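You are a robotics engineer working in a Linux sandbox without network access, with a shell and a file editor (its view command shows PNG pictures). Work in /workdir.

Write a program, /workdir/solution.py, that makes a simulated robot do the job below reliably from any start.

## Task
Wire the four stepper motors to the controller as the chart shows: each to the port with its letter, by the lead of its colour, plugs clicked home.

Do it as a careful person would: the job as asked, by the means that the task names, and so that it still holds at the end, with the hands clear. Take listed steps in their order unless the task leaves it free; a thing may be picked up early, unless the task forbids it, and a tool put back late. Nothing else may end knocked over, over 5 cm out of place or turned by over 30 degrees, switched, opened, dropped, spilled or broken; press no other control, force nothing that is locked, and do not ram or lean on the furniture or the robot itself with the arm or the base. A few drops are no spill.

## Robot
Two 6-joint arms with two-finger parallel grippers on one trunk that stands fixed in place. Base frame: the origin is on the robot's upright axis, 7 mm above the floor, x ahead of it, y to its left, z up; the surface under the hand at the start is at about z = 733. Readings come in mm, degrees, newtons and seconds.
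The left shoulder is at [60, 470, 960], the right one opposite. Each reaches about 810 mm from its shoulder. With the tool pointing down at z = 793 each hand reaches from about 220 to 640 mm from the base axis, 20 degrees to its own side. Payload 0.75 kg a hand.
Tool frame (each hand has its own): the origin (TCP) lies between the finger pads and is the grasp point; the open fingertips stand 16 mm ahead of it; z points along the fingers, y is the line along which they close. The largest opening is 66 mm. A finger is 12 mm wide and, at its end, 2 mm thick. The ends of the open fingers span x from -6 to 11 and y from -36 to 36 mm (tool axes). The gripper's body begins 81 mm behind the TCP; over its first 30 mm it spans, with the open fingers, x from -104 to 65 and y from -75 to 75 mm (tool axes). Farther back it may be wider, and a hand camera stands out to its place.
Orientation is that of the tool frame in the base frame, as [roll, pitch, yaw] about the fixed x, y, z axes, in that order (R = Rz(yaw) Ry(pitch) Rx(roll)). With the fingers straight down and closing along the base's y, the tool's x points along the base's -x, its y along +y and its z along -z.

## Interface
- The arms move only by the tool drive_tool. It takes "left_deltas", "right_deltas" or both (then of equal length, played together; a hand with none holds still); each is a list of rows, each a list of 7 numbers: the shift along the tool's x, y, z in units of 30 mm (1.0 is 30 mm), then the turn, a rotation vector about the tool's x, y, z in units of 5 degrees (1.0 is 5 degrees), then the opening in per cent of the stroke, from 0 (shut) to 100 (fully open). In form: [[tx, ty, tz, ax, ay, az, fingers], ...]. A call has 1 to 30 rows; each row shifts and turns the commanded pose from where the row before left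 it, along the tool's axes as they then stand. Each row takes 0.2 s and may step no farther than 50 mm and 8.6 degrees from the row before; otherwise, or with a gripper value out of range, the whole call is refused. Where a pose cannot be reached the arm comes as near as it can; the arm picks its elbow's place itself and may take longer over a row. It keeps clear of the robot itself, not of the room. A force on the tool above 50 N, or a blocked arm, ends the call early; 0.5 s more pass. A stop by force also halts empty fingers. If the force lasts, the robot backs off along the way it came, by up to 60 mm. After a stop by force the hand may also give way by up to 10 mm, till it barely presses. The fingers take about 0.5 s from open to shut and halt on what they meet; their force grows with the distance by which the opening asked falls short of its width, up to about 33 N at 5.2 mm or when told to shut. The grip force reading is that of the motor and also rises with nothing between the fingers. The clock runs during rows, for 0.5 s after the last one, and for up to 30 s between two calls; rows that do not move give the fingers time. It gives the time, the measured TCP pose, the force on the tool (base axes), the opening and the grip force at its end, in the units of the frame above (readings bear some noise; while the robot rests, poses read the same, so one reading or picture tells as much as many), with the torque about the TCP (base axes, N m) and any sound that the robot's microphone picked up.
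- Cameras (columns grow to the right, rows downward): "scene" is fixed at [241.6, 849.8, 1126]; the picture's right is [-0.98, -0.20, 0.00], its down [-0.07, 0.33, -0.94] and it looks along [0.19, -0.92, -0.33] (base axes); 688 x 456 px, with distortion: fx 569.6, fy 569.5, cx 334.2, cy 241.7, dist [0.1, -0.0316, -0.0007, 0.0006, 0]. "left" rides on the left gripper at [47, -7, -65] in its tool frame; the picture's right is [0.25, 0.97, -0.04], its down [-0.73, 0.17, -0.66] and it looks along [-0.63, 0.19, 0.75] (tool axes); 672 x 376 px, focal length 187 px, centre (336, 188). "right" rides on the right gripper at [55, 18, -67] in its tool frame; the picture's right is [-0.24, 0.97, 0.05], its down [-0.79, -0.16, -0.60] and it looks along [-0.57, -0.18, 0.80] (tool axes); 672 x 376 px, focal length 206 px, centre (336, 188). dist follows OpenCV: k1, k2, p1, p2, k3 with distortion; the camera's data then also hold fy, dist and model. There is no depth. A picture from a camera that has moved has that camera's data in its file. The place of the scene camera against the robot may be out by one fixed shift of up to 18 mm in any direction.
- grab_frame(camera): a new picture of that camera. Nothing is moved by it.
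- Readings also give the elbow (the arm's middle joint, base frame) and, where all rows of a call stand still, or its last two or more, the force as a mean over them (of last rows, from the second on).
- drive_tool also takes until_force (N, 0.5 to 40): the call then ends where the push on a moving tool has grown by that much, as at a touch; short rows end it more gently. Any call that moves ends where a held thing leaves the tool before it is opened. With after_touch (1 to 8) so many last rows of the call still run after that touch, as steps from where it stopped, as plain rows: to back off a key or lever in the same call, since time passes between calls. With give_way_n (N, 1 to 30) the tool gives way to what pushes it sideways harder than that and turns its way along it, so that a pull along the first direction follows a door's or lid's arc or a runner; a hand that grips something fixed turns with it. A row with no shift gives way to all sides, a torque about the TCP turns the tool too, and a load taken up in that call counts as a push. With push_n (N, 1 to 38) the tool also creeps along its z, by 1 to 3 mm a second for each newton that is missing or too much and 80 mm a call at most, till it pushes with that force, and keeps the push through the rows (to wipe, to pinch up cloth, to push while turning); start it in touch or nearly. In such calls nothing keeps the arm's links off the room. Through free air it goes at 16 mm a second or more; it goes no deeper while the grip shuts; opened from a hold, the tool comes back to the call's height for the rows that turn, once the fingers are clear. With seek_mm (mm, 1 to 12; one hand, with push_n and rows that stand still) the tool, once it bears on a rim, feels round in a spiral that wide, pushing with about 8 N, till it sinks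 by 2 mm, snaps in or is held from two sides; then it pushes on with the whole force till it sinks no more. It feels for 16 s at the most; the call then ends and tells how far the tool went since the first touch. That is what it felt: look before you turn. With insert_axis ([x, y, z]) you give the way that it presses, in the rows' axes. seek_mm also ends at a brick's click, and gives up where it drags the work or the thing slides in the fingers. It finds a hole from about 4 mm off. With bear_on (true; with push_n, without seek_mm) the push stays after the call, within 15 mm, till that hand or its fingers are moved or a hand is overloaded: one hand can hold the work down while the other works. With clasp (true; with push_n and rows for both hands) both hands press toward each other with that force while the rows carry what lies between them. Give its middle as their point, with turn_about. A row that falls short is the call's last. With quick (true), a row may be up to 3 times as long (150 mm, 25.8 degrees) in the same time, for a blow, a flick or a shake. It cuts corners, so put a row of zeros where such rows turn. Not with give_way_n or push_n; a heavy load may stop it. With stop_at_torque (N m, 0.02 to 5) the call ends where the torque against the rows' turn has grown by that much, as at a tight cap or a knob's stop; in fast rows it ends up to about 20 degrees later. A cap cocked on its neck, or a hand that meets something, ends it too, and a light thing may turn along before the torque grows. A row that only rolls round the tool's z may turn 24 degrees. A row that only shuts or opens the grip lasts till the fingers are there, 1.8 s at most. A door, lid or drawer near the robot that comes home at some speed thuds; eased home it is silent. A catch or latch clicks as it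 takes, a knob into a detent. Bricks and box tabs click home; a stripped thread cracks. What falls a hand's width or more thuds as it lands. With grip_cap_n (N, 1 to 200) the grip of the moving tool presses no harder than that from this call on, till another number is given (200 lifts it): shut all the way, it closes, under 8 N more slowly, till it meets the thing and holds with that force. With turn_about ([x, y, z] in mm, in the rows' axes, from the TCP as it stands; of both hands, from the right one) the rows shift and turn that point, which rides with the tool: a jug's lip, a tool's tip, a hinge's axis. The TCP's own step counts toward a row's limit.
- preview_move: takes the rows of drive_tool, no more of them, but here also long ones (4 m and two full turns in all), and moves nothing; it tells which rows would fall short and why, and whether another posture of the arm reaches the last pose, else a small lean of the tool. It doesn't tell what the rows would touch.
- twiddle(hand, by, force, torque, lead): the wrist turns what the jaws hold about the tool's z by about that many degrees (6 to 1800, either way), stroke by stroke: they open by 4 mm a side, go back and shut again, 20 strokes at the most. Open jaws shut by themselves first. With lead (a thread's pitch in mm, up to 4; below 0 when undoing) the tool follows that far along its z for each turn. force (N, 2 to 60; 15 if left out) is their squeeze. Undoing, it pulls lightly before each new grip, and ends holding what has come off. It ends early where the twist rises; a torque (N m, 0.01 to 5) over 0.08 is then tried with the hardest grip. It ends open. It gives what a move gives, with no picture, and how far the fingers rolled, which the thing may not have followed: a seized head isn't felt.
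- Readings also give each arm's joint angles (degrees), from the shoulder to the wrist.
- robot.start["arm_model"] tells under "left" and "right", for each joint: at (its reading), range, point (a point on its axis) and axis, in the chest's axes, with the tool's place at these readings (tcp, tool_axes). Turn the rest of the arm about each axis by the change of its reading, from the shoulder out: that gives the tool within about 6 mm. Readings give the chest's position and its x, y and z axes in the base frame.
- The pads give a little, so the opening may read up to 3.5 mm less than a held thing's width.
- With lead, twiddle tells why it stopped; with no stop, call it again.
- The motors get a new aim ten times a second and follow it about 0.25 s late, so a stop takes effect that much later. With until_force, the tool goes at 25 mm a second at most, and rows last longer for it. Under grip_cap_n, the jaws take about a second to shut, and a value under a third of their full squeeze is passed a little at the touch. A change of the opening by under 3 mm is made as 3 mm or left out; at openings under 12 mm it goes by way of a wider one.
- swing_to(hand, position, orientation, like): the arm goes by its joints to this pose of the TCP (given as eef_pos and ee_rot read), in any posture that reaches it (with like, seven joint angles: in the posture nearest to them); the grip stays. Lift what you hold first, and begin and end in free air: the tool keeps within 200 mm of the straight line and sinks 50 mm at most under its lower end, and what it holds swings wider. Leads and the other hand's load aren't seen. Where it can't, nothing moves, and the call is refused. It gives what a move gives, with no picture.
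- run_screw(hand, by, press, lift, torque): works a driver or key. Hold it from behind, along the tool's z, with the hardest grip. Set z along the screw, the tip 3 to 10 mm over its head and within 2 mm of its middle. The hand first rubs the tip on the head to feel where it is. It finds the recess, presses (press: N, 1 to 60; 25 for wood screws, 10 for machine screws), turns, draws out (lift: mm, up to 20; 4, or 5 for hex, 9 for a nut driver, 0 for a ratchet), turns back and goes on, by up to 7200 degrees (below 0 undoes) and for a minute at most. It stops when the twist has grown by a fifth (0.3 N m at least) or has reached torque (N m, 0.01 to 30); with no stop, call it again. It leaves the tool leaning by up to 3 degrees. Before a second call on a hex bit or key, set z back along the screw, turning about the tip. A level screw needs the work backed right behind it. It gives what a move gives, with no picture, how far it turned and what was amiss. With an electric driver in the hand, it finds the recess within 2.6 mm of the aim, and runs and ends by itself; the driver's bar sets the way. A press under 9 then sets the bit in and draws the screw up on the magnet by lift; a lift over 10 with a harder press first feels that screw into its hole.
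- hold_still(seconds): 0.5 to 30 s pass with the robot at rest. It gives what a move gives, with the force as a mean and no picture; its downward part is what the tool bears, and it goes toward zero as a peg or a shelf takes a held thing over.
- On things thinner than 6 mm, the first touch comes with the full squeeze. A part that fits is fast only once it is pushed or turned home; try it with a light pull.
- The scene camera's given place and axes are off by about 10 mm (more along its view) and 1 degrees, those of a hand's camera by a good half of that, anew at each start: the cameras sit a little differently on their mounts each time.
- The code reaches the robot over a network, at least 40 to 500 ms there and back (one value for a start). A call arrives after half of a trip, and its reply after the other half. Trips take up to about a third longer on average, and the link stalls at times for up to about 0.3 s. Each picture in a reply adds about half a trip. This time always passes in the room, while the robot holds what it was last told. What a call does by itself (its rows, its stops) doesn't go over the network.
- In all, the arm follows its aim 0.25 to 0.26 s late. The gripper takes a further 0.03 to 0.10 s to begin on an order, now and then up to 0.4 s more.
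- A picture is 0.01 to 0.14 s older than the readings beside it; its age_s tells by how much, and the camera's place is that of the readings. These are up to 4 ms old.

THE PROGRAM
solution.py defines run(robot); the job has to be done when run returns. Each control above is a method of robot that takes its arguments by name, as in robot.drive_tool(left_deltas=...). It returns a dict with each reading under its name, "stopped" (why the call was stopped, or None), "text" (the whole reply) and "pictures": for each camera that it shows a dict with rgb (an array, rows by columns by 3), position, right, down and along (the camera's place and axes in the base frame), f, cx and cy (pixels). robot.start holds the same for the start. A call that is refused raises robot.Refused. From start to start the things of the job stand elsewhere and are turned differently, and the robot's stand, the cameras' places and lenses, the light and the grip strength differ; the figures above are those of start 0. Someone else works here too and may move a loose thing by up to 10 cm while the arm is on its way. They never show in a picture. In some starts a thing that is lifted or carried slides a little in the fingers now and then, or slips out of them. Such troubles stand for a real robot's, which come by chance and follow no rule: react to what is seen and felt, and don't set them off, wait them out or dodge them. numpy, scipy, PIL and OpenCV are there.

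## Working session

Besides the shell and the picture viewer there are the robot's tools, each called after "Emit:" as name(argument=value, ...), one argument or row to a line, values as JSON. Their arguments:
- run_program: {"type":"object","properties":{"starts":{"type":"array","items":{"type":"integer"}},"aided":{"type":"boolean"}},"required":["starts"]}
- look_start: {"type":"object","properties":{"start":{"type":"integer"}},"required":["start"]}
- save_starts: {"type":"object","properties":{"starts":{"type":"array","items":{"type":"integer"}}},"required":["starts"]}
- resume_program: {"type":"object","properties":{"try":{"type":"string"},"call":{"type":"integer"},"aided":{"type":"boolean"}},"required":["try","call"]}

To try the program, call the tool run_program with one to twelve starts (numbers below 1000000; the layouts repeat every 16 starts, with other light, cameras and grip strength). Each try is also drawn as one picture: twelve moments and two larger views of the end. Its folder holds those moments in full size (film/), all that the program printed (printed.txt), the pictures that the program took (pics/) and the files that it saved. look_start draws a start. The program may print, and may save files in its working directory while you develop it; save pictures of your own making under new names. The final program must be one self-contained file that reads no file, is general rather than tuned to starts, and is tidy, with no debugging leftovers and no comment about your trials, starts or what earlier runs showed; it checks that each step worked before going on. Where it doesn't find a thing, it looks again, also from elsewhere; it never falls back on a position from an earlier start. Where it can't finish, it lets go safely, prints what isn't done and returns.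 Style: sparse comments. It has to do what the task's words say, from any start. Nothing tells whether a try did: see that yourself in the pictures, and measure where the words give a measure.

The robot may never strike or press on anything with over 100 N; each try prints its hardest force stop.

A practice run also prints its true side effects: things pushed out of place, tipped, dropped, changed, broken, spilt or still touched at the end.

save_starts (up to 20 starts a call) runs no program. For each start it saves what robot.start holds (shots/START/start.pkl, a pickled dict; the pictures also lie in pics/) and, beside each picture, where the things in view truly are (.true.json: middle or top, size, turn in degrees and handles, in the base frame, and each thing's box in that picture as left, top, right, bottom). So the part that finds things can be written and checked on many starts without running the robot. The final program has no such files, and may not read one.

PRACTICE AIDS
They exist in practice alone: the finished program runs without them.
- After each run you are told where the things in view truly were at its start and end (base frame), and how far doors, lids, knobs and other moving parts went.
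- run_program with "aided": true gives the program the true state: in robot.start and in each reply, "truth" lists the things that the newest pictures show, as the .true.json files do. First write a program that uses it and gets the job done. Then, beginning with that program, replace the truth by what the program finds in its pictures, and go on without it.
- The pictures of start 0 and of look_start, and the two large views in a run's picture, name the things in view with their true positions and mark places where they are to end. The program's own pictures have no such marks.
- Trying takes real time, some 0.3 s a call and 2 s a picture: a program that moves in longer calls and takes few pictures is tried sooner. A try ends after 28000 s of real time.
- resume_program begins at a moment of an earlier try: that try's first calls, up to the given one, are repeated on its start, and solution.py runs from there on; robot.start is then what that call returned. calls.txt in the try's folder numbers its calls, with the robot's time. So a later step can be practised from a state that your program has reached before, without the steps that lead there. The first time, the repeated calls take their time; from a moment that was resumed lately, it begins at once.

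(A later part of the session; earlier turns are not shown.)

```bash
cd /workdir && cat src/g_job.py | head -420
```

```text
# ---------------------------------------------------------------- the job

PINCH, TIPS = np.array([3.35, 0, 13]), [(-3.6, 0, TIP_Z), (8.3, 0, TIP_Z)]
OPEN, WIDE, NOSE, STAND_OFF, TRAVEL = 27.0, 44.0, 9.0, 22.0, 150.0
LYING, HELD, SEATED = (4, 4, 2, 2, 3, 10), (4, 0.7, 4, 0.3, 6, 1), (3, 0.7, 0.4, 1, 1, 2)
STUDY = [(-75, 230, 125, -25, 50), (-100, 200, 135, -50, 40), (-70, 170, 150, 0, 20), (-110, 170, 150, 90, 30),
         (-100, 140, 135, 55, 35), (-95, 70, 125, 20, 45), (-90, 130, 110, 0, 50)]


class End:
    """One end of a lead, and the socket that it belongs in."""

    def __init__(self, colour, row, letter, k):
        self.colour, self.row, self.letter, self.k = colour, row, letter, k
        self.place, self.other, self.tries, self.misses, self.clicked = None, None, 0, 0, False

    def __str__(self):
        return f"{self.colour} lead to {self.letter} of the {self.row.name}"

    @property
    def plugged(self):
        return self.k in self.row.taken


def standing(T, height):
    """A tool pose, moved up or down till the fingertips are at this height."""
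    return shifted(T, EZ * (height - apply(T, TIPS)[:, 2].min()))


def hold(lean, flip=0, back=15):
    """A plug's pose in the tool frame when pinched by its sides, the fingertips level with its underside."""
    return inv(standing(hand_pose((-back, 0, 0), flip, lean) @ pose(-PINCH), -7))


PLUGGING_HOLDS = [hold(40), hold(34), hold(45), hold(28), hold(45, back=21)]
MOVING_HOLDS = [hold(lean, flip, 13) for lean in (25, 10, 40, -5, -20) for flip in (0, 180)]


def raised(T, plug, up, back=0):
    return shifted(T, EZ * up - plug[:3, 0] * back)


def apart(A, B):
    return norm(A[:3, 3] - B[:3, 3])


def littered(view, end, patch):
    """Whether another lead shows on a grid of points."""
    return sum(view.at(colour, patch).mean() for colour in COLOURS if colour != end.colour) > 0.02


class Job:
    def __init__(self, robot):
        self.bench = Bench()
        left, right = self.arms = [Arm(robot, hand, self.bench) for hand in HANDS]
        left.partner, right.partner = right, left
        self.arm, self.ends, self.ground, self.view = None, [], None, None
        self.hand = hand_points(OPEN)
        for row in ROWS:
            row.taken.clear()

    def socket(self, end):
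        return self.bench.socket(end.row, end.k)

    # ---- getting about

    def park(self):
        if self.arm:
            self.travel(hand_pose((280, self.arm.side * 380, 1000), self.arm.side * 70, 10))
            self.arm = None

    def use(self, arm):
        if arm is not self.arm:
            self.park()
            self.arm = arm

    def travel(self, T):
        """Moves the empty hand to a pose, crossing the bench above everything on it."""
        arm, top = self.arm, self.bench.height + TRAVEL
        if norm(arm.tool[:2, 3] - T[:2, 3]) < 20 and norm(unstep(inv(arm.tool) @ T)[3:]) < 20:
            return arm.go(T)
        up, over = (shifted(X, EZ * max(top - X[2, 3], 0)) for X in (arm.tool, T))
        if up[2, 3] > arm.tool[2, 3] + 8:
            arm.go(up)
        if arm.route(arm.tool, over) is None:
            arm.go(hand_pose((340, arm.side * 230, 940), arm.side * 90, 10))
        arm.go(over)
        if over[2, 3] > T[2, 3]:
            arm.go(T)

    def view_from(self, T):
        if not self.arm.reaches(T, 2):
            return None
        self.arm.opening = WIDE
        self.travel(T)
        return self.arm.look()

    def nearer_first(self, point):
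        return sorted(self.arms, key=lambda arm: norm(point - arm.chain.shoulder))

    # ---- looking the bench over

    def study(self, arm):
        """Views both rows from many postures, to learn where they are and how the arm's readings err."""
        bench, side, views = self.bench, arm.side, []
        self.use(arm)
        arm.opening = STROKE
        for x, y, z, lean in ((400, 110, 880, 60), (350, 60, 880, 65), (440, 170, 880, 55), (330, 150, 930, 55)):
            arm.go(hand_pose((x, side * y, z), 0, lean))
            views.append(arm.look())
            if all([bench.sight(views[-1], row, rough=True) for row in ROWS]):
                break
        if not bench.seen >= {arm, *ROWS}:
            raise Trouble("the controller and the motors weren't found")
        for n, (x, y, z, yaw, lean) in enumerate(STUDY):
            T = hand_pose((bench.frame[0, 3] + x, side * y, bench.height + z), side * yaw, lean)
            if arm.reaches(T) and arm.route(arm.tool, T):
                arm.go(T)
                views.append(arm.look())
                for row in ROWS:
                    bench.sight(views[-1], row, rough=n < 2)
        bench.sight_fingers(views)
        note(arm.error, bench.x[-10:], bench.height, arm.lag.T)  #dbg
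        return views

    def read_row(self, row):
        for x, y, z in ((-110, 0, 110), (-140, 30, 110), (-80, -30, 100), (-170, 0, 130)):
            T = self.bench.row_pose(row) @ hand_pose((x, y, z), 0, 60)
            if self.arm.reaches(T):
                self.arm.go(T)
                view = self.arm.look()
                self.bench.sight(view, row)
                tag = pose(np.array([row.tag_x, 0, row.tag_z]) * self.bench.size)
                letters = read_letters([letter_scores(view, self.bench.socket(row, k) @ tag, 14.5) for k in range(4)])
                if letters:
                    return letters
        raise Trouble(f"the letters on the {row.name} can't be read")

    def read_wall(self):
        for x, y, z, lean in ((-190, -50, 190, 102), (-230, -60, 170, 105), (-150, -70, 210, 100), (-210, -110, 220, 95)):
            view = self.view_from(self.bench.frame @ hand_pose((x, y, z), 0, lean))
            chart = view and read_chart(view, self.bench.frame @ pose(EX * 130))
            if chart:
                return chart
        raise Trouble("the chart can't be read")

    def scan(self, arm, shift=0):
        self.use(arm)
        spots = ((320, 90, 0), (450, 260, 0), (300, 290, 0), (340, 390, 70))[:3 + (arm.side > 0)]
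        views = [self.view_from(hand_pose((x + shift, arm.side * y, self.bench.height + 185), arm.side * yaw, 15))
                 for x, y, yaw in spots]
        return [view for view in views if view]

    def survey(self):
        left, right = self.arms
        for self.arm in self.arms:
            self.park()
        views = self.study(right)
        letters = [None, self.read_row(ROWS[1])]
        chart = self.read_wall()
        scans = self.scan(right)
        views += self.study(left)
        letters[0] = self.read_row(ROWS[0])
        scans += self.scan(left)
        self.ground = Ground(self.bench, views + scans)
        LOG["ground"] = self.ground.heights  #dbg
        for colour, pair in chart.items():
            a, b = (End(colour, row, letter, order.index(letter)) for row, letter, order in zip(ROWS, pair, letters))
            a.other, b.other = b, a
            self.ends += [a, b]
        self.allot(scans)

    # ---- finding the plugs

    def loose_plugs(self, view, end, centre, reach):
        """Plugs of this lead that lie near a point, leaving out the ones in sockets."""
        eye = view.cam[:3, 3]
        plugs = find_plugs(view, end.colour, centre - reach, centre + reach)
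        for seated in (end, end.other):
            if seated.plugged:
                ray = apply(self.socket(seated), -13 * EX) - eye
                plugs = [(s, P) for s, P in plugs if norm(np.cross(apply(P, -13 * EX) - eye, ray)) > 20 * norm(ray)]
        return [(score - norm(P[:2, 3] - eye[:2]) / 1500, P) for score, P in plugs]

    def allot(self, views):
        """Gives each open end one of its lead's plugs, the left one to the socket on the left."""
        for first in self.ends[::2]:
            ends = [end for end in (first, first.other) if not end.plugged]
            if not ends:
                continue
            places = []
            found = [plug for view in views for plug in self.loose_plugs(view, first, view.cam[:3, 3], 300)]
            for _, P in sorted(found, key=lambda plug: -plug[0]):
                if all(norm(P[:3, 3] - Q[:3, 3]) > 35 for Q in places):
                    places.append(P)
            if len(places) < len(ends):
                start = places[0] if places else self.socket(ends[0].other)
                places.append(self.ground.cord_end(first.colour, views, start[:3, 3]))
                note("CORD END")  #dbg
            places = (places + [None])[:len(ends)]

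            def way(order):
                return sum(norm(P[:3, 3] - self.socket(end)[:3, 3]) ** 2 for end, P in zip(ends, order) if P is not None)

            for end, P in zip(ends, min(itertools.permutations(places), key=way)):
                end.place = P
                note("at", str(end), None if P is None else (P[:3, 3], round(heading(P))))  #dbg

    def spot(self, view, end):
        """Finds an end's plug near where it was last seen."""
        plugs = [P for _, P in self.loose_plugs(view, end, end.place[:3, 3], 135)]
        if end.other.place is not None and not end.other.plugged:
            plugs = [P for P in plugs if norm(P[:3, 3] - end.other.place[:3, 3]) > norm(P[:3, 3] - end.place[:3, 3]) / 2]
        for P in sorted(plugs, key=lambda P: norm(P[:3, 3] - end.place[:3, 3])) + [end.place]:
            P = fit_plug(view, end.colour, [P, P @ pose(EZ * 2, turn(EX * 90))], LYING)
            if P is not None:
                end.place = level(np.r_[P[:2, 3], self.bench.height + 7], heading(P))
                return True
        return False

    def peek(self, end):
        """Looks down on where an end's plug should be, and on the plugs about it. True if it is there."""
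        p = np.r_[end.place[:2, 3], self.bench.height + TRAVEL]
        self.use(self.nearer_first(p)[0])
        poses = [level(p, self.arm.side * yaw) @ hand_pose((-70, 0, 0), 0, 25) for yaw in (20, 75, -15, 120)]
        for T in [T for T in poses if self.arm.reaches(T)][:2]:
            self.view = self.view_from(T)
            if self.spot(self.view, end):
                for other in self.ends:
                    if other is not end and not other.plugged and other.place is not None:
                        if norm(other.place[:2, 3] - p[:2]) < 170:
                            self.spot(self.view, other)
                return True
        return False

    # ---- planning

    def path(self, arm, H, start, goal):
        """Tool poses that carry a plug, held as H, from start to goal without touching anything."""
        A, B = start @ inv(H), goal @ inv(H)
        if not (arm.reaches(A) and arm.reaches(B) and self.ground.clear([A, B], self.hand)):
            return None
        if abs((arm.joints_for(A) - arm.joints_for(B))[[3, 5]].sum()) > 215:
            return None
        laden = np.r_[self.hand, apply(H, corners((-30, -9, -9), (NOSE, 9, 7)))]
        for up, back in ((45, 15), (45, 60), (80, 25), (80, 70), (135, 45)):
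            stops = [A, raised(A, start, up, back), raised(B, goal, max(up + start[2, 3] - goal[2, 3], 20), 10), B]
            legs = [arm.route(a, b) for a, b in zip(stops, stops[1:])]
            if all(legs) and arm.reaches(shifted(stops[1], EZ * (TRAVEL - up))):
                lift, cross, sink = (map(arm.true_tool, leg) for leg in legs)
                if self.ground.clear([*lift, *sink], self.hand) and self.ground.clear(cross, laden):
                    return stops
        return None

    def plan_plugging(self, end, start):
        """An arm, a hold and a path that take a plug from start into its socket."""
        socket = self.socket(end)
        for margin, arm, H in itertools.product((9, 3), self.nearer_first(start[:3, 3]), PLUGGING_HOLDS):
            if arm.reaches(socket @ inv(H), margin):
                stops = self.path(arm, H, start, socket @ pose(-EX * (NOSE + STAND_OFF)))
                if stops:
                    return arm, H, stops
        return None

    def resting_places(self, end):
        """Free places on the mat from which a plug can be taken to its socket, even if its cord turns it a little."""
        start, socket, anchor = end.place, self.socket(end), self.socket(end.other)

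        def effort(P):
            patch = apply(P, level_grid(np.arange(-45.0, 14, 2), np.arange(-20.0, 21, 2), -4))
            return (apart(P, start) + apart(P, socket) / 2 + abs(wrap(heading(P) - heading(start)))
                    + 150 * littered(self.view, end, patch))

        places = [self.bench.frame @ level((x, y, 7), yaw) for x, y, yaw in
                  itertools.product(range(-225, -80, 35), range(-270, 230, 45), range(-120, 121, 30))]
        places = [P for P in places if apart(P, start) > 25 and apart(P, anchor) < 440
                  and all(apart(P, Q) > 65 for Q in self.ground.plugs)]
        for play in (20, 0):
            for P in sorted(places, key=effort):
                if all(self.plan_plugging(end, P @ level((0, 0, 0), yaw)) for yaw in {play, -play}):
                    yield P

    def plan_moving(self, end):
        """An arm, a hold and a path that lay a plug down at a better place."""
        holds = [(arm, H) for H in MOVING_HOLDS for arm in self.nearer_first(end.place[:3, 3])
                 if arm.reaches(end.place @ inv(H)) and self.ground.clear([end.place @ inv(H)], self.hand)]
        for goal in itertools.islice(self.resting_places(end), 12 * bool(holds)):
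            for arm, H in holds:
                stops = self.path(arm, H, end.place, goal)
                if stops:
                    return arm, H, stops
        return None

    # ---- picking up and laying down

    def lower(self, T, clearance=0):
        """Lowers the open fingers at T till their tips rest lightly on the mat, or just clear it."""
        arm, T = self.arm, standing(T, self.bench.height)
        for up in (19, 17, 16):
            arm.glide(shifted(T, EZ * up))
            if norm(arm.tool[:2, 3] - T[:2, 3]) < 1.5:
                break
        for up in (10, clearance or 5):
            arm.glide(shifted(T, EZ * up), free=False)
        for down in () if clearance else (1, 3, 5):
            arm.glide(shifted(T, -EZ * down), free=False)
            note("  down", down, arm.tool[:3, 3] - T[:3, 3], arm.force)  #dbg
            if arm.tool[2, 3] - T[2, 3] + down > 2:
                break

    def pinch(self, P, T, clearance):
        """Shuts the fingers on a plug that lies at P. Gives its pose in the tool frame."""
        self.lower(T, clearance)
        H = inv(T) @ P
        H = H @ step(unstep(inv(self.arm.tool @ H) @ P) * [1, 0, 1, 0, 1, 0])
        self.arm.grip(0)
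        note("width", self.arm.width / self.bench.size, "clearance", clearance)  #dbg
        if not (self.grips(13) or self.grips(17)) or clearance and self.arm.width > 17.6 * self.bench.size:
            raise Trouble("the fingers didn't get its plug alone")
        return H

    def pick(self, end, planned, over, plugging):
        """Pinches an end's plug and lifts it. Gives its pose in the tool frame."""
        arm, expected = self.arm, end.place
        arm.opening = WIDE
        self.travel(over)
        clearance = 0
        for first in (True, False):
            view = arm.look()
            if not self.spot(view, end):
                raise Trouble("its plug has gone")
            if apart(expected, end.place) > 12 or abs(heading(inv(expected) @ end.place)) > 20:
                raise Trouble("its plug has moved")
            flanks = apply(end.place, level_grid(np.arange(-25.0, -5), np.arange(-15.0, 16), -5))
            clearance = 5.5 if littered(view, end, flanks) else clearance
            if first:
                arm.opening = OPEN
                arm.glide(shifted(end.place @ inv(planned), EZ * 25), pace=8)
        H = self.pinch(end.place, end.place @ inv(planned), clearance)
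        if plugging and self.grips(17):
            H = self.see_held(arm.look(), end, H)
            P = arm.tool @ H
            T = standing(P @ inv(planned), self.bench.height)
            if abs(unstep(inv(planned) @ H)[4]) > 8 and arm.reaches(T, 2) and self.ground.clear([T], self.hand):
                note("REGRASP")  #dbg
                arm.grip(OPEN)
                H = self.pinch(P, T, clearance)
                H = self.see_held(arm.look(), end, H)
        arm.go(over @ planned @ inv(H) if arm.reaches(over @ planned @ inv(H)) else over)
        return H

    def grips(self, width):
        return abs(self.arm.width - width * self.bench.size) < 1.6

    def see_held(self, view, end, H):
        """The held plug's pose in the tool frame; small changes in height and pitch are hard to see and count less."""
        if not self.grips(17):
            raise Trouble("its plug isn't between the fingers")
        P, nose = self.arm.tool @ H, pose(EX * NOSE)
        guesses = [P @ step([x - 15, 0, 0, 0, pitch, 0]) @ pose(EX * 15)
                   for x, pitch in ((0, 0), (0, 14), (0, -14), (0, 28), (0, -28), (-6, 0), (6, 0))]
        seen = fit_plug(view, end.colour, guesses, HELD)
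        if seen is None:
            raise Trouble("its plug has slipped in the fingers")
        change = unstep(inv(P @ nose) @ seen @ nose)
        note("held", change)  #dbg
        if abs(change[4]) < 5:
            change[[0, 2, 4]] *= (0.5, 0.5, 0.2) if abs(change[2]) < 2.5 else (1, 1, 0.2)
        return H @ nose @ step(change) @ inv(nose)

    def let_go(self):
        arm = self.arm
        arm.grip(max(OPEN, min(arm.width + 8, WIDE)))
        arm.glide(shifted(arm.tool, EZ * 25 - arm.tool[:3, 2] * 20), pace=10)

    def set_down(self, end, H, T):
        """Lays the held plug on the mat; one that is held edgewise is rolled so that it tips flat."""
        arm, end.place = self.arm, T @ H
        arm.go(shifted(T, EZ * 45))
        for roll in (60, -60) if self.grips(13) else ():
            rolled = end.place @ pose(R=turn(EX * roll)) @ inv(H)
            rolled = shifted(rolled, EZ * (self.bench.height + 6 - apply(rolled, self.hand)[:, 2].min()))
            if arm.route(arm.tool, rolled) and self.ground.clear([rolled], self.hand):
                arm.go(rolled)
                break
        else:
            arm.glide(shifted(T, EZ * 12), pace=10)
            arm.glide(shifted(T, EZ * 2), free=False)
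        self.let_go()

    def free_hand(self, end):
        """Gently gets rid of whatever the hand holds."""
        arm, frame = self.arm, self.bench.frame
        if arm is None or arm.tool[2, 3] > self.bench.height + 60 and arm.opening:
            return
        x, _, z = apply(inv(frame) @ arm.tool, PINCH)
        if arm.opening == 0 and arm.width > 1.5 and z > 16 and not end.plugged:
            arm.go(shifted(arm.tool, frame[:3, 0] * min(-110 - x, 0)))
            arm.glide(shifted(arm.tool, EZ * (11 - z)), free=False)
            end.place = level(apply(arm.tool, PINCH), heading(arm.tool))
        self.let_go()

    def cord_holds(self, end):
        """Middles and headings of straight bits of an end's cord, those near the plug and lying alone first."""
        plug, holds = apply(end.place, -13 * EX), []
        grid = level_grid(*(np.arange(c - 220, c + 220, 1.5) for c in plug[:2]), self.bench.height + 2)
        cord = grid[self.view.at(end.colour, grid) > 0.3]
        for distance in range(42, 200, 10):
            piece = cord[abs(norm(cord - plug) - distance) < 9]
            if len(piece) > 12:
                centre = piece.mean(0)
                _, spread, axes = np.linalg.svd((piece - centre) / np.sqrt(len(piece)), full_matrices=False)
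                if spread[1] < 2.2 and spread[0] < 9:
                    near = littered(self.view, end, centre + level_grid(*[np.arange(-12.0, 13)] * 2, 0))
                    holds.append((distance + 80 * near, centre, np.degrees(np.arctan2(axes[0, 1], axes[0, 0]))))
        return [hold[1:] for hold in sorted(holds, key=lambda hold: hold[0])]

    def drag(self, end):
```

```bash
cd /workdir && cat src/g_job.py | tail -n +420; cat src/z_dev.py
```

```text
    def drag(self, end):
        """Draws a plug out of a tight spot by its cord."""
        bench, hand = self.bench, hand_points(18)

        def drawback(pull, centre):
            P, ahead = shifted(end.place, 0.85 * pull), end.place[:3, 3] - centre
            p = apply(inv(bench.frame), P[:3, 3])[:2]
            return (norm(pull) + 70 * pull @ ahead / norm(pull) / norm(ahead) + 3 * norm(p - np.clip(p, -230, (-100, 230)))
                    + 3 * sum(max(70 - apart(P, Q), 0) for Q in self.ground.plugs)
                    + 150 * (not self.ground.clear([P @ inv(hold(30))], self.hand)))

        pulls = [turn(EZ * yaw)[:, 0] * length for length in (60, 90, 120) for yaw in range(0, 360, 30)]
        for centre, yaw in self.cord_holds(end):
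            best = sorted(pulls, key=lambda pull: drawback(pull, centre))[:4]
            for pull, arm, flip, lean in itertools.product(best, self.nearer_first(centre), (0, 180), (0, 25)):
                A = standing(hand_pose(centre, yaw + flip, lean) @ pose(-PINCH), bench.height)
                stops = [shifted(A, EZ * TRAVEL), shifted(A, EZ * 18), shifted(A, EZ * 18 + pull)]
                if not (arm.reaches(A) and self.ground.clear([A], hand)):
                    continue
                legs = [arm.route(a, b) for a, b in zip(stops, stops[1:])]
                if all(legs) and self.ground.clear(map(arm.true_tool, legs[1]), hand):
                    note("drag", norm(centre - end.place[:3, 3]), centre, centre + pull, arm.hand)  #dbg
                    self.use(arm)
                    arm.opening = 18
                    self.travel(shifted(A, EZ * 30))
                    self.lower(A)
                    arm.grip(0)
                    note("cord width", arm.width)  #dbg
                    if arm.width > 4.5:
                        raise Trouble("the fingers didn't get its cord alone")
                    arm.go(stops[1])
                    arm.glide(stops[2], pace=10)
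                    arm.glide(shifted(stops[2], -EZ * 12))
                    end.place = shifted(end.place, 0.85 * pull)
                    return self.let_go()
        raise Trouble("its plug is out of the hand's reach")

    # ---- plugging in

    def see_socket(self, view, end):
        fit, socket = self.bench.find(view, end.row), self.socket(end)
        return pose(apply(view.cam @ fit.T, end.row.port(end.k, fit.size)), socket[:3, :3]) if fit else socket

    def push(self, end, socket, tip, force, rock=0.0):
        """Pushes the held plug at a socket, rocking it by some degrees. Gives the tip's place in the socket."""
        arm, pivot = self.arm, pose(apply(self.arm.tool, tip), socket[:3, :3])
        moves = [(0.7, 0, 0, 0, rock * pitch, rock * yaw) for pitch, yaw in ((1, 0), (0, 1), (-1, 0), (0, -1), (0, 0)) if rock]
        poses = [pivot @ step(move) @ inv(pivot) @ arm.tool for move in (*moves, (1.7, 0, 0, 0, 0, 0))]
        text = arm.press(tip, socket[:3, 0] * force, poses)
        end.clicked |= "snap" in text or "click" in text
        note("  push", force, rock, apply(inv(socket) @ arm.tool, tip), arm.force, arm.chain.joints(arm.aim) - arm.q)  #dbg
        return apply(inv(socket) @ arm.tool, tip)

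    def push_home(self, end, socket, tip):
        """Pushes a plug whose nose is in the socket harder and harder, till it clicks."""
        arm, force = self.arm, 14
        start = apply(inv(socket) @ arm.tool, tip)
        for n in range(11):
            last = end.clicked
            now = self.push(end, socket, tip, force, 0 if last else 1.5 + n / 8)
            if last or now[0] > NOSE + 4 or norm((now - start)[1:]) > 4:
                break
            force += np.clip((44 - norm(arm.force)) / 2, -2, 3) * (force < 32)
        arm.relax()

    def feel_for_mouth(self, end, socket, nose):
        """Brings the plug's tip up to the socket, each time where the mouth is likeliest, till it sinks in."""
        arm, tip, aim = self.arm, nose[:3, 3], (0, 0)
        face = level_grid(*[np.arange(-6, 6.1, 0.25)] * 2, 0)[..., :2]
        untried = np.ones(face.shape[:2])
        for n in range(5):
            track = []
            for x in (-7, -5, -3, -1.4, 0, 1.3):
                arm.glide(socket @ pose((x, *aim)) @ inv(nose), free=x < -2)
                track.append(apply(inv(socket) @ arm.tool, tip))
                note("  creep", x, track[-1])  #dbg
            light, _, firm = (self.push(end, socket, tip, force, rock) for force, rock in ((4, 0), (8, 1), (12, 0)))
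            note("PROBE", n, np.array(aim), light, firm)  #dbg
            if firm[0] > min(max(light[0] + 1.5, 2), 4.5):
                return True
            for p in (*track, light, firm):
                untried[(norm(face - p[1:]) < 1.2) & (p[0] > light[0] - 0.7)] = 0.1
            # A tip that is lower than it looked is also farther ahead, and meets the face early.
            likely = np.exp(-0.5 * norm((face - (0, 1.6 * (0.4 - light[0]))) / (1.0, 1.6)) ** 2)
            aim = face.reshape(-1, 2)[cv2.blur(untried * likely, (9, 9)).argmax()]
            arm.relax()
            arm.press(tip, -socket[:3, 0], [shifted(arm.tool, -socket[:3, 0] * x) for x in (2, 5)])
            arm.glide(socket @ pose((-11, *aim)) @ inv(nose), free=False)
        return False

    def insert(self, end, H):
        """Lines the held plug up with its socket and pushes it in. Gives False if it stays out."""
        arm, nose, socket = self.arm, pose(EX * NOSE * self.bench.size), self.socket(end)

        def at(x):
            return socket @ pose(EX * x) @ inv(H @ nose)

        end.clicked = False
        for _ in range(3):
            if not self.ground.clear([at(-5)], self.hand) or not arm.reaches(at(NOSE), 1):
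                break
            arm.go(at(-STAND_OFF))
            arm.glide(at(-11), pace=3)
            view = arm.look()
            socket, before, H = self.see_socket(view, end), H, self.see_held(view, end, H)
            if norm(unstep(inv(before) @ H)) < 5 and self.feel_for_mouth(end, socket, H @ nose):
                self.push_home(end, socket, (H @ nose)[:3, 3])
                depth = (inv(socket) @ arm.tool @ H @ nose)[0, 3]
                note("INSERT", end.clicked, depth, arm.q)  #dbg
                if end.clicked or abs(depth - NOSE) < 3.5:
                    return True
                arm.press(PINCH, -socket[:3, 0] * 3, [at(0), at(-5)])
                arm.glide(at(-STAND_OFF), free=False)
        return False

    def inspect(self, end):
        """Checks a plug in its socket, and presses it again if it hasn't clicked or stands out."""
        socket = self.socket(end)
        arm, H = next((arm, H) for arm in sorted(self.arms, key=lambda arm: arm is not self.arm)
                      for H in PLUGGING_HOLDS if arm.reaches(socket @ inv(H), 3))
        self.use(arm)
        for last in (False, False, True):
            arm.opening = WIDE
            self.travel(raised(socket @ inv(H), socket, 30, 15))
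            view = arm.look()
            socket = self.see_socket(view, end)
            P = fit_plug(view, end.colour, [socket, socket @ pose(-EX * 5)], SEATED, seated=True)
            if P is None:
                end.row.taken.discard(end.k)
                end.place, end.clicked = None, False
                raise Trouble("its plug isn't in the socket")
            gap = -(inv(socket) @ P)[0, 3]
            note("GAP", str(end), gap, end.clicked)  #dbg
            if gap < 1.8 and end.clicked or last:
                end.clicked &= gap < 1.8
                return
            arm.opening, T = OPEN, socket @ pose(-EX * gap) @ inv(H)
            for up in (20, 10, 2):
                arm.glide(shifted(T, EZ * up))
            arm.grip(0)
            if self.grips(17):
                heard, end.clicked = end.clicked, False
                self.push_home(end, socket, apply(inv(arm.tool) @ socket, EX * (NOSE - gap)))
                end.clicked |= heard
            self.let_go()

    # ---- the whole

    def work_on(self, end):
        """Takes the next step with an end: plugs it in, or brings its plug to where that can be done."""
        if end.plugged:
            return self.inspect(end)
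        seen = end.place is not None and self.peek(end)
        if not seen:
            arms = sorted(self.arms, key=lambda arm: arm is not self.arm)
            self.allot([view for arm in arms for view in self.scan(arm, (-40, 0, 50)[end.tries % 3])])
            if end.place is None:
                raise Trouble("its plug wasn't found")
            seen = self.peek(end)
        self.ground.plugs = [e.place for e in self.ends if e is not end and e.place is not None]
        seen &= end.misses % 3 < 2
        plugging = seen and self.plan_plugging(end, end.place)
        plan = plugging or seen and self.plan_moving(end)
        note("WORK", str(end), end.place[:3, 3], heading(end.place), "PLUG" if plugging else "MOVE" if plan else "DRAG", plan and plan[0].hand, plan and round(np.degrees(np.arccos(-plan[1][2, 2]))))  #dbg
        if not plan:
            return self.drag(end)
        arm, planned, stops = plan
        self.use(arm)
        H = self.pick(end, planned, stops[1], plugging)
        arm.go(stops[2])
        if not plugging:
            return self.set_down(end, planned, stops[3])
        if not self.grips(13) and self.insert(end, H):
            end.row.taken.add(end.k)
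            end.place = self.socket(end)
            self.let_go()
            return self.inspect(end)
        end.place = self.socket(end)
        for P in self.resting_places(end):
            if arm.route(arm.tool, P @ inv(planned)) and self.ground.clear([P @ inv(planned)], self.hand):
                arm.go(stops[2])
                return self.set_down(end, planned, P @ inv(planned))
        raise Trouble("its plug wouldn't go in")

    def attempt(self, action, end):
        try:
            action(end)
            end.misses = 0
        except Trouble as trouble:
            print(f"{end}: {trouble}")
            note("TROUBLE", trouble)  #dbg
            end.misses += 1
            for _ in range(3):
                with contextlib.suppress(Trouble):
                    return self.free_hand(end)

    def urgency(self, end):
        """Lead by lead from the back of the bench, the more exposed plug first; crowded and awkward ones wait."""
        if end.place is None:
            return -(end.tries // 4), -1
        others = [e.place for e in self.ends if e is not end and e.place is not None]
        free = not touches(apply(end.place @ inv(hold(10)), self.hand), others)
        places = [apply(inv(self.bench.frame), e.place[:3, 3]) for e in (end, end.other) if e.place is not None]
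        exposure = max(-self.ground.value(self.ground.inland, end.place[:3, 3]), places[0][1] - 320)
        return -(end.tries // 4), free, end.tries % 4 > 0, end.other.plugged, round(np.mean(places, 0)[0]), exposure

    def wire(self):
        for _ in range(3):
            while open_ends := [end for end in self.ends if not (end.plugged and end.clicked) and end.tries < 20]:
                end = max(open_ends, key=self.urgency)
                end.tries += 1 + 3 * end.plugged
                self.attempt(self.work_on, end)
            plugged = sorted((end for end in self.ends if end.plugged), key=lambda end: self.socket(end)[1, 3])
            for end in plugged:
                self.attempt(self.inspect, end)
            if all(end.clicked for end in plugged):
                return


def run(robot):
    job = Job(robot)
    try:
        job.survey()
        job.wire()
    except (Trouble, robot.Refused) as trouble:
        print("Giving up:", trouble)
    with contextlib.suppress(Trouble, robot.Refused):
        job.park()
    missing = [str(end) for end in job.ends if not (end.plugged and end.clicked)] if job.ends else ["all leads"]
    print("Not done: " + ", ".join(missing) if missing else "All eight plugs are home.")


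import pickle, time as _time, traceback
np.set_printoptions(precision=2, suppress=True, linewidth=220)
LOG = {"views": [], "moves": []}
CLOCK = [0.0, 0]
def note(*a):
    with open("notes.txt", "a") as f:
        print("%6.1f #%d" % tuple(CLOCK), *[round(float(x), 2) if isinstance(x, (float, np.floating)) else x for x in a], file=f)
def trace(arm, reply, options):
    CLOCK[0] = reply["time"]; CLOCK[1] += 1
    extra = [l for l in reply["text"].split("\n") if not l.startswith(("time", "left_", "right_", "chest", "left joints", "right joints", "stops so far"))]
    if extra: note("TEXT", extra)
    LOG["moves"].append(dict(hand=arm.hand, aim=arm.aim, q=arm.q, force=arm.force, width=arm.width, t=reply["time"], options=options, n=CLOCK[1], moment=reply[arm.hand + "_moment"], lag=arm.lag.copy(), truth=[t for t in reply.get("truth") or [] if "plug" in t["name"]]))
def keep(view, reply):
    CLOCK[1] += 1
    view.truth = reply.get("truth"); view.n = CLOCK[1]
    LOG["views"].append(dict(hand=view.arm.hand, q=view.q, width=view.width, x=view.arm.bench.x.copy(), n=CLOCK[1], truth=view.truth, tint=view.arm.mat_tint,
                             pic={k: v for k, v in reply["pictures"][view.arm.hand].items() if k != "rgb"}))
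_run = run
def run(robot):
    LOG["model"] = robot.start["arm_model"]; t = _time.process_time()
    try:
        _run(robot)
    except Exception:
        traceback.print_exc(file=__import__("sys").stdout); raise
    finally:
        note("cpu", _time.process_time() - t)
        pickle.dump(LOG, open("log.pkl", "wb"))
```

```bash
cd /workdir && cat src/e_arm.py src/f_ground.py src/d_bench.py
```

```text
# ---------------------------------------------------------------- moving an arm

STROKE = 66.0
STIFFNESS = np.array([55, 230, 210, 80, 150, 10.0])
FRICTION = np.array([0.25, 0.65, 0.58, 0.28, 0.28, 0.3])
WAIST_TORQUE = 5.3


class Trouble(Exception):
    """A step didn't go as it should."""


class Arm:
    """Moves one arm to true poses, allowing for its reading errors and the friction in its joints.

    A joint comes to rest behind its command by a sag plus its friction, taken the way it last went.
    Both, in degrees, are tracked by a Kalman filter.
    """

    def __init__(self, robot, hand, bench):
        self.robot, self.hand, self.side, self.bench = robot, hand, SIDE[hand], bench
        self.chain = Chain(robot.start["arm_model"][hand], np.round(robot.start["chest position"]))
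        self.mat_tint, self.opening, self.partner = np.array([-0.28, -0.1]), STROKE, None
        self.lag = np.c_[np.zeros(6), FRICTION]
        self.restart(robot.start)

    def restart(self, reply):
        self.read(reply)
        self.aim, self.command, self.way = self.chain.tool(self.q), self.q, np.zeros(6)
        self.doubt = np.tile(np.diag([0.4, 0.1]) ** 2, (6, 1, 1))

    def read(self, reply):
        position, angles, joints, self.width, force = (
            reply[f"{self.hand}_{key}"] for key in ("eef_pos", "ee_rot", "joint angles", "width", "contact_force"))
        q = self.chain.joints(pose(position, Rotation.from_euler("xyz", angles, degrees=True).as_matrix()))
        joints = np.array(joints)[JOINTS]
        self.q, self.force = q if abs(q - joints).max() < 2 else joints, np.array(force)

    @property
    def error(self):
        return self.bench.x[self.bench.of_arm[self.hand]]

    def true_tool(self, q, error=None):
        error = self.error if error is None else error
        return self.chain.tool(q + error[:6] + error[6:12] * self.chain.weight(q))

    @property
    def tool(self):
        return self.true_tool(self.q)

    def joints_for(self, T):
        """The joint readings at which the tool is truly at T."""
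        q = self.chain.joints(T) - self.error[:6]
        return q - self.error[6:12] * self.chain.weight(q)

    def room(self, q):
        """How far a posture keeps off the joints' limits, the straight elbow and the straight wrist."""
        room = np.minimum(q - self.chain.range[:, 0], self.chain.range[:, 1] - q) * [1, 3, 1, 1, 1, 1]
        return min(*room, q[4] - 6, (q[2] + self.error[2] - self.chain.crank) / 4)

    def reaches(self, T, margin=4):
        return self.room(self.joints_for(T)) > margin

    def lines(self, A, B):
        """Postures along a straight line: turning the shortest way, or the way the wrist's joints go."""
        qa, qb, move = self.chain.joints(A), self.chain.joints(B), unstep(inv(A) @ B)
        n = int(max(norm(move[:3]) / 24, norm(move[3:]) / 7, abs(qb - qa).max() / 9) + 1)
        parts = np.arange(n + 1) / n
        direct = [between(A, B, t) for t in parts]
        by_joints = (pose(T[:3, 3], self.chain.tool(qa + t * (qb - qa))[:3, :3]) for t, T in zip(parts, direct))
        for poses in (direct, by_joints):
            postures = [self.joints_for(T) for T in poses]
            if abs(np.diff(postures, axis=0)).max() < 40:
                yield postures[1:]

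    def route(self, A, B):
        """Postures along a straight line; None if one is out of reach."""
        return next((line for line in self.lines(A, B) if min(map(self.room, line)) > 1.5), None)

    def drive(self, commands):
        """Commands these postures one after the other. Gives the reply's text."""
        rows, text = [], ""
        for command in commands:
            aim = self.chain.tool(np.clip(command, *(self.chain.range + [0.5, -0.5]).T))
            move = unstep(inv(self.aim) @ aim)
            n, start = int(max(norm(move[:3]) / 40, norm(move[3:]) / 8) + 1), self.aim
            for k in range(n):
                before, self.aim = self.aim, between(start, aim, (k + 1) / n)
                rows.append([*(unstep(inv(before) @ self.aim) / [30, 30, 30, 5, 5, 5]).round(7).tolist(),
                             100 * self.opening / STROKE])
        for k in range(0, len(rows), 30):
            reply = self.robot.drive_tool(**{self.hand + "_deltas": rows[k:k + 30]})
            self.read(reply)
            text += reply["text"]
            trace(self, reply, {})  #dbg
            if reply["stopped"] or "out of reach" in text:
                self.restart(reply)
                self.partner.restart(reply)
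                raise Trouble(f"the {self.hand} arm was stopped ({reply['stopped'] or 'out of reach'})")
        return text

    def lead(self, postures):
        """Commands that bring the joints through these postures; none turns back for a trifle."""
        rest, commands = self.q, []
        for q in postures:
            moving = abs(q - rest) > np.where(np.sign(q - rest) == self.way, 0.02, 0.1)
            self.way, rest = np.where(moving, np.sign(q - rest), self.way), np.where(moving, q, rest)
            self.command = np.where(moving, q + self.lag[:, 0] + self.way * self.lag[:, 1], self.command)
            commands.append(self.command)
        return commands

    def follow(self, postures, free=True):
        """Goes through these postures and, in free air, learns from where the joints come to rest."""
        start, before = self.q, self.command
        self.drive(self.lead(postures))
        distance = abs(postures[-1] - start).max()
        self.doubt += np.diag([0.025 + 0.004 * min(distance, 50), 0.01 + 0.001 * min(distance, 50)]) ** 2
        noise = min(0.1 + 0.05 * distance / len(postures), 0.3)
        for j in np.flatnonzero((self.command != before) & free):
            h, P = np.array([1, self.way[j]]), self.doubt[j]
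            gain = P @ h / (h @ P @ h + noise ** 2)
            self.lag[j] += gain * np.clip(self.command[j] - self.q[j] - h @ self.lag[j], -1, 1)
            self.doubt[j] = P - np.outer(gain, h @ P)
        self.lag = np.clip(self.lag, [-3, 0.05], [3, 1.5])

    def go(self, T):
        """A free move, in a straight line as far as the arm allows."""
        postures = self.route(self.tool, T) or next(self.lines(self.tool, T), None)
        self.follow(postures or np.linspace(self.q, self.joints_for(T), 40)[1:])

    def glide(self, T, pace=5.0, free=True):
        """A short, slow move."""
        start = self.tool
        n = int(norm(T[:3, 3] - start[:3, 3]) / pace + 1)
        self.follow([self.joints_for(between(start, T, (k + 1) / n)) for k in range(n)], free)

    def press(self, point, force, poses):
        """Goes through these poses with the soft joints so bent that the tool's point exerts a force.

        What would bend the waist too far is made up by pushing along the arm.
        """
        lever = self.chain.lever(self.q, apply(self.tool, point))[:, :3]
        aside = np.cross(EZ, force)
        excess = lever[0] @ force - np.clip(lever[0] @ force, -WAIST_TORQUE, WAIST_TORQUE)
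        if excess:
            force = force - aside * excess / (lever[0] @ aside)
        commands = [self.chain.joints(self.aim)]
        for command in self.lead([self.joints_for(T) for T in poses]):
            command = command + np.degrees(lever @ force / STIFFNESS)
            commands += list(np.linspace(commands[-1], command, int(abs(command - commands[-1])[0] / 0.6) + 2)[1:])
        return self.drive(commands[1:])

    def relax(self):
        """Takes the load off the joints where the arm stands."""
        self.command, self.way = self.q + self.lag[:, 0], np.zeros(6)
        self.drive(np.linspace(self.chain.joints(self.aim), self.command, 7)[1:])

    def grip(self, opening):
        self.opening = opening
        self.drive([self.command] * 3)

    def look(self):
        reply = self.robot.grab_frame(camera=self.hand)
        view = View(reply["pictures"][self.hand], self)
        keep(view, reply)  #dbg
        return view


# ---------------------------------------------------------------- what stands in the hand's way

def skin(near, far, spacing=7):
    """Points all over the sides of a prism between two outlines."""
    def fill(a, b):
        return np.linspace(a, b, int(norm(a - b).max() / spacing) + 2)

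    rings = fill(np.array(near, float), np.array(far, float))
    return np.concatenate([fill(ring[k - 1], ring[k])[1:] for ring in rings for k in range(len(ring))])


def hand_points(opening):
    parts = []
    for side in (1, -1):
        sections = [s[[0, 1, 3, 2]] for s in finger_sections(opening, side)]
        parts += [skin(near, far, 5) for near, far in zip(sections, sections[1:])]
    for half, outline in ((62, ((-30, -81), (30, -81), (30, -150), (-30, -150))),
                          (30, ((30, -56), (72, -56), (72, -110), (30, -110))),
                          (23, ((-102, -94), (-60, -78), (-30, -110), (-113, -116)))):
        parts.append(skin(*([(x, y, z) for x, z in outline] for y in (half, -half))))
    return np.concatenate(parts)


def touches(points, plugs):
    low = points[points[:, 2] < max((P[2, 3] for P in plugs), default=0) + 6]
    return any((abs(apply(inv(P), low) + [13, 0, 3]) < [19, 7.5, 9]).all(1).any() for P in plugs)


def disc(radius):
    return cv2.getStructuringElement(cv2.MORPH_ELLIPSE, (2 * radius + 1,) * 2)


class Ground:
    """Heights over the bench: the rows by their shapes, and anything else that isn't mat or lead as tall."""
    mm, tall, trunk_x = 3.0, 120.0, 140.0
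    xs, ys = np.arange(0, 720, mm), np.arange(-560, 680, mm)

    def __init__(self, bench, views):
        self.bench, self.plugs = bench, []
        self.grid = level_grid(self.xs, self.ys, bench.height + 3)
        flat = cv2.medianBlur(self.mosaic("flat", views, 4), 5) > 0.45
        x, y, _ = np.moveaxis(apply(inv(bench.frame), self.grid), -1, 0)
        front = -150 - (flat & (abs(y) < 200) & (x < -150)).sum() * self.mm ** 2 / 400
        right = -(flat & (abs(x + 160) < 100) & (y < 0)).sum() * self.mm ** 2 / 200
        self.inland = np.minimum(x - front, y - right)
        note("edges", front, right)  #dbg
        by_rows = (x > -18) & (y < 275) & (y > -310)
        things = np.uint8(~flat & (self.inland > 3) & ~by_rows)
        things = cv2.dilate(cv2.erode(things, disc(2)), disc(3))
        heights = np.float32(np.where((things > 0) | (self.grid[..., 0] < self.trunk_x), self.tall, -2))
        heights[x > 115] = 1000
        for row in ROWS:
            for box in sorted(row.boxes(bench.size), key=lambda box: box[1, 2]):
                points = apply(bench.row_pose(row), corners(*box))
                fill_hull(heights, self.cells(points), float(points[:, 2].max() - bench.height + 3))
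        self.heights = cv2.dilate(heights, disc(1))

    def mosaic(self, name, views, sharpness):
        """A map of the whole bench; the views that look down most steeply on a place count most."""
        votes = total = 0
        for view in views:
            sight = view.cam[:3, 3] - self.grid
            weight = view.at("clear", self.grid) * (sight[..., 2] / norm(sight)) ** sharpness
            votes, total = votes + weight * view.at(name, self.grid), total + weight
        return np.float32(votes / (total + 0.1 ** sharpness))

    def cord_end(self, colour, views, start):
        """Follows a cord from near start to where it is last seen."""
        cord = (self.mosaic(colour, views, 16) > 0.25) & (self.inland > 0) & (self.heights < 1000)
        if not cord.any():
            return None
        band = cv2.dilate(np.uint8(cord), disc(3))
        _, labels = cv2.connectedComponents(band)
        cord &= labels == np.bincount(labels[cord]).argmax()
        distance = np.where(cord, norm(self.grid - start), np.inf)
        reached = np.uint8(distance == distance.min())
        last = reached > 0
        while (cord & (reached == 0)).any():
            last = cord & (reached == 0)
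            reached = cv2.dilate(reached, np.ones((3, 3), np.uint8)) & band
        return pose(self.grid[last][0])

    def cells(self, points):
        return (points[..., :2] - [self.xs[0], self.ys[0]]) / self.mm

    def value(self, image, points):
        c, r = np.clip(np.round(self.cells(points)), 0, [len(self.xs) - 1, len(self.ys) - 1]).astype(int).T
        return image[r, c]

    def clear(self, poses, points):
        """Whether these points of the tool keep off everything, the other plugs too, in all these poses."""
        return not any((p[:, 2] - self.bench.height < self.value(self.heights, p)).any() or touches(p, self.plugs)
                       for p in (apply(T, points) for T in poses))

# ---------------------------------------------------------------- the bench, and the arms' errors against it

ROWS = (Controller(), Motors())
ARM_SPREAD = np.r_[2, 1, 1, 3, 3, 3, 1e-3, 0.05, 0.05, 0.2, 0.2, 0.5, 6, 6, 8, 0.6, 0.6, 0.6]
SOCKET_HEIGHT = 28.5


class Bench:
    """Fits the two rows of sockets and both arms' joint and camera errors to all sightings of the rows."""

    def __init__(self):
        n = len(ARM_SPREAD)
        self.of_arm = {hand: np.arange(n) + k * n for k, hand in enumerate(HANDS)}
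        self.of_row = {row: np.arange(5) + 2 * n + 5 * k for k, row in enumerate(ROWS)}
        self.mean = np.r_[np.zeros(2 * n), [0, 0, 0, 0, 1.0] * 2]
        self.spread = np.r_[ARM_SPREAD, ARM_SPREAD, [1e3, 1e3, 1e3, 30, 0.05] * 2]
        self.x = self.mean.copy()
        self.terms, self.seen = [], set()

    def row_pose(self, row):
        x = self.x[self.of_row[row]]
        return level(x[:3], x[3])

    def socket(self, row, k):
        return self.row_pose(row) @ pose(row.port(k, self.x[self.of_row[row][4]]))

    @property
    def size(self):
        return np.mean([self.x[self.of_row[row][4]] for row in ROWS])

    @property
    def frame(self):
        """Midway between the rows, on the bench top."""
        return between(*map(self.row_pose, ROWS), 0.5) @ pose(-EZ * SOCKET_HEIGHT)

    @property
    def height(self):
        return self.frame[2, 3]

    def on_mat(self, points):
        p = apply(inv(self.frame), points)
        return (p[..., 0] > -300) & (p[..., 0] < -10) & (abs(p[..., 1]) < 300)

    def expect(self, view, row, x):
        """A row's pose in a view's camera frame, and its size, for the arm's and the row's unknowns x."""
        error, place = x[:-5], x[-5:]
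        cam = view.arm.true_tool(view.q, error) @ view.mount @ step(error[-6:])
        return inv(cam) @ level(place[:3], place[3]), place[4]

    def find(self, view, row, rough=False):
        """A row's fit in a view; None unless it shows well."""
        T, size = inv(view.cam) @ self.row_pose(row), self.x[self.of_row[row][4]]
        if row not in self.seen or view.arm not in self.seen:
            fit = search_row(view, row)
        elif rough:
            fit = Fit([(view, row)], slide(view, row, T, size, 18), size, [15] * 3 + [4] * 3 + [0.03], (5, 4, 3, 2, 1.5))
        else:
            fit = Fit([(view, row)], T, size, [3] * 3 + [0.7] * 3 + [0.01])
        note("sight", view.arm.hand, row.name, fit and (fit.count, round(fit.share, 2), unstep(inv(T) @ fit.T)))  #dbg
        return fit if fit and fit.share > 0.7 and fit.count > 60 else None

    def sight(self, view, row, rough=False):
        """Looks for a row in a view and learns from it."""
        fit, index = self.find(view, row, rough), np.r_[self.of_arm[view.arm.hand], self.of_row[row]]
        if fit is None:
            return False
        if row not in self.seen:
            self.mean[index[-5:-2]] = self.x[index[-5:-2]] = (view.cam @ fit.T)[:3, 3]
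        self.seen |= {row, view.arm}

        def misfit(x):
            T, size = self.expect(view, row, x)
            return np.r_[unstep(inv(fit.T) @ T), size - fit.size]

        self.learn(index, misfit, fit.covariance + np.diag([0.5] * 3 + [0.2] * 3 + [0.006]) ** 2)
        return True

    def sight_fingers(self, views):
        """Learns how the camera sits on the hand from the fingers' outlines."""
        mount = views[0].mount
        fit = Fit([(view, Fingers(view.width)) for view in views], inv(views[0].in_tool), 1.0,
                  [2] * 3 + [0.7] * 3 + [1e-5], (8, 6, 4, 3, 2, 1.5))
        note("fingers", fit.count, fit.share, unstep(views[0].in_tool @ fit.T))  #dbg
        if fit.share > 0.6:
            self.learn(self.of_arm[views[0].arm.hand][-6:], lambda x: unstep(inv(mount @ step(x) @ fit.T)),
                       fit.covariance[:6, :6] + np.diag([0.25] * 3 + [0.3] * 3) ** 2)

    def learn(self, index, misfit, covariance):
        self.terms.append({"index": index, "misfit": misfit, "at": np.inf,
                           "whiten": np.linalg.inv(np.linalg.cholesky(covariance))})
        for n in range(5):
            normal, gradient = np.diag(self.spread ** -2.0), (self.x - self.mean) / self.spread ** 2
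            for term in self.terms:
                i, x = term["index"], self.x[term["index"]]
                if np.abs(x - term["at"]).max() > 1.5:
                    term["at"], term["slope"] = x, term["whiten"] @ jacobian(term["misfit"], x)[1]
                r, J = term["whiten"] @ term["misfit"](x), term["slope"]
                weight = 1 if n == 0 and term is self.terms[-1] else 1 / (1 + r @ r / 40)
                normal[np.ix_(i, i)] += weight * J.T @ J
                gradient[i] += weight * J.T @ r
            change = np.linalg.solve(normal, gradient)
            self.x = self.x - change
            if n and np.abs(change).max() < 0.05:
                break
```

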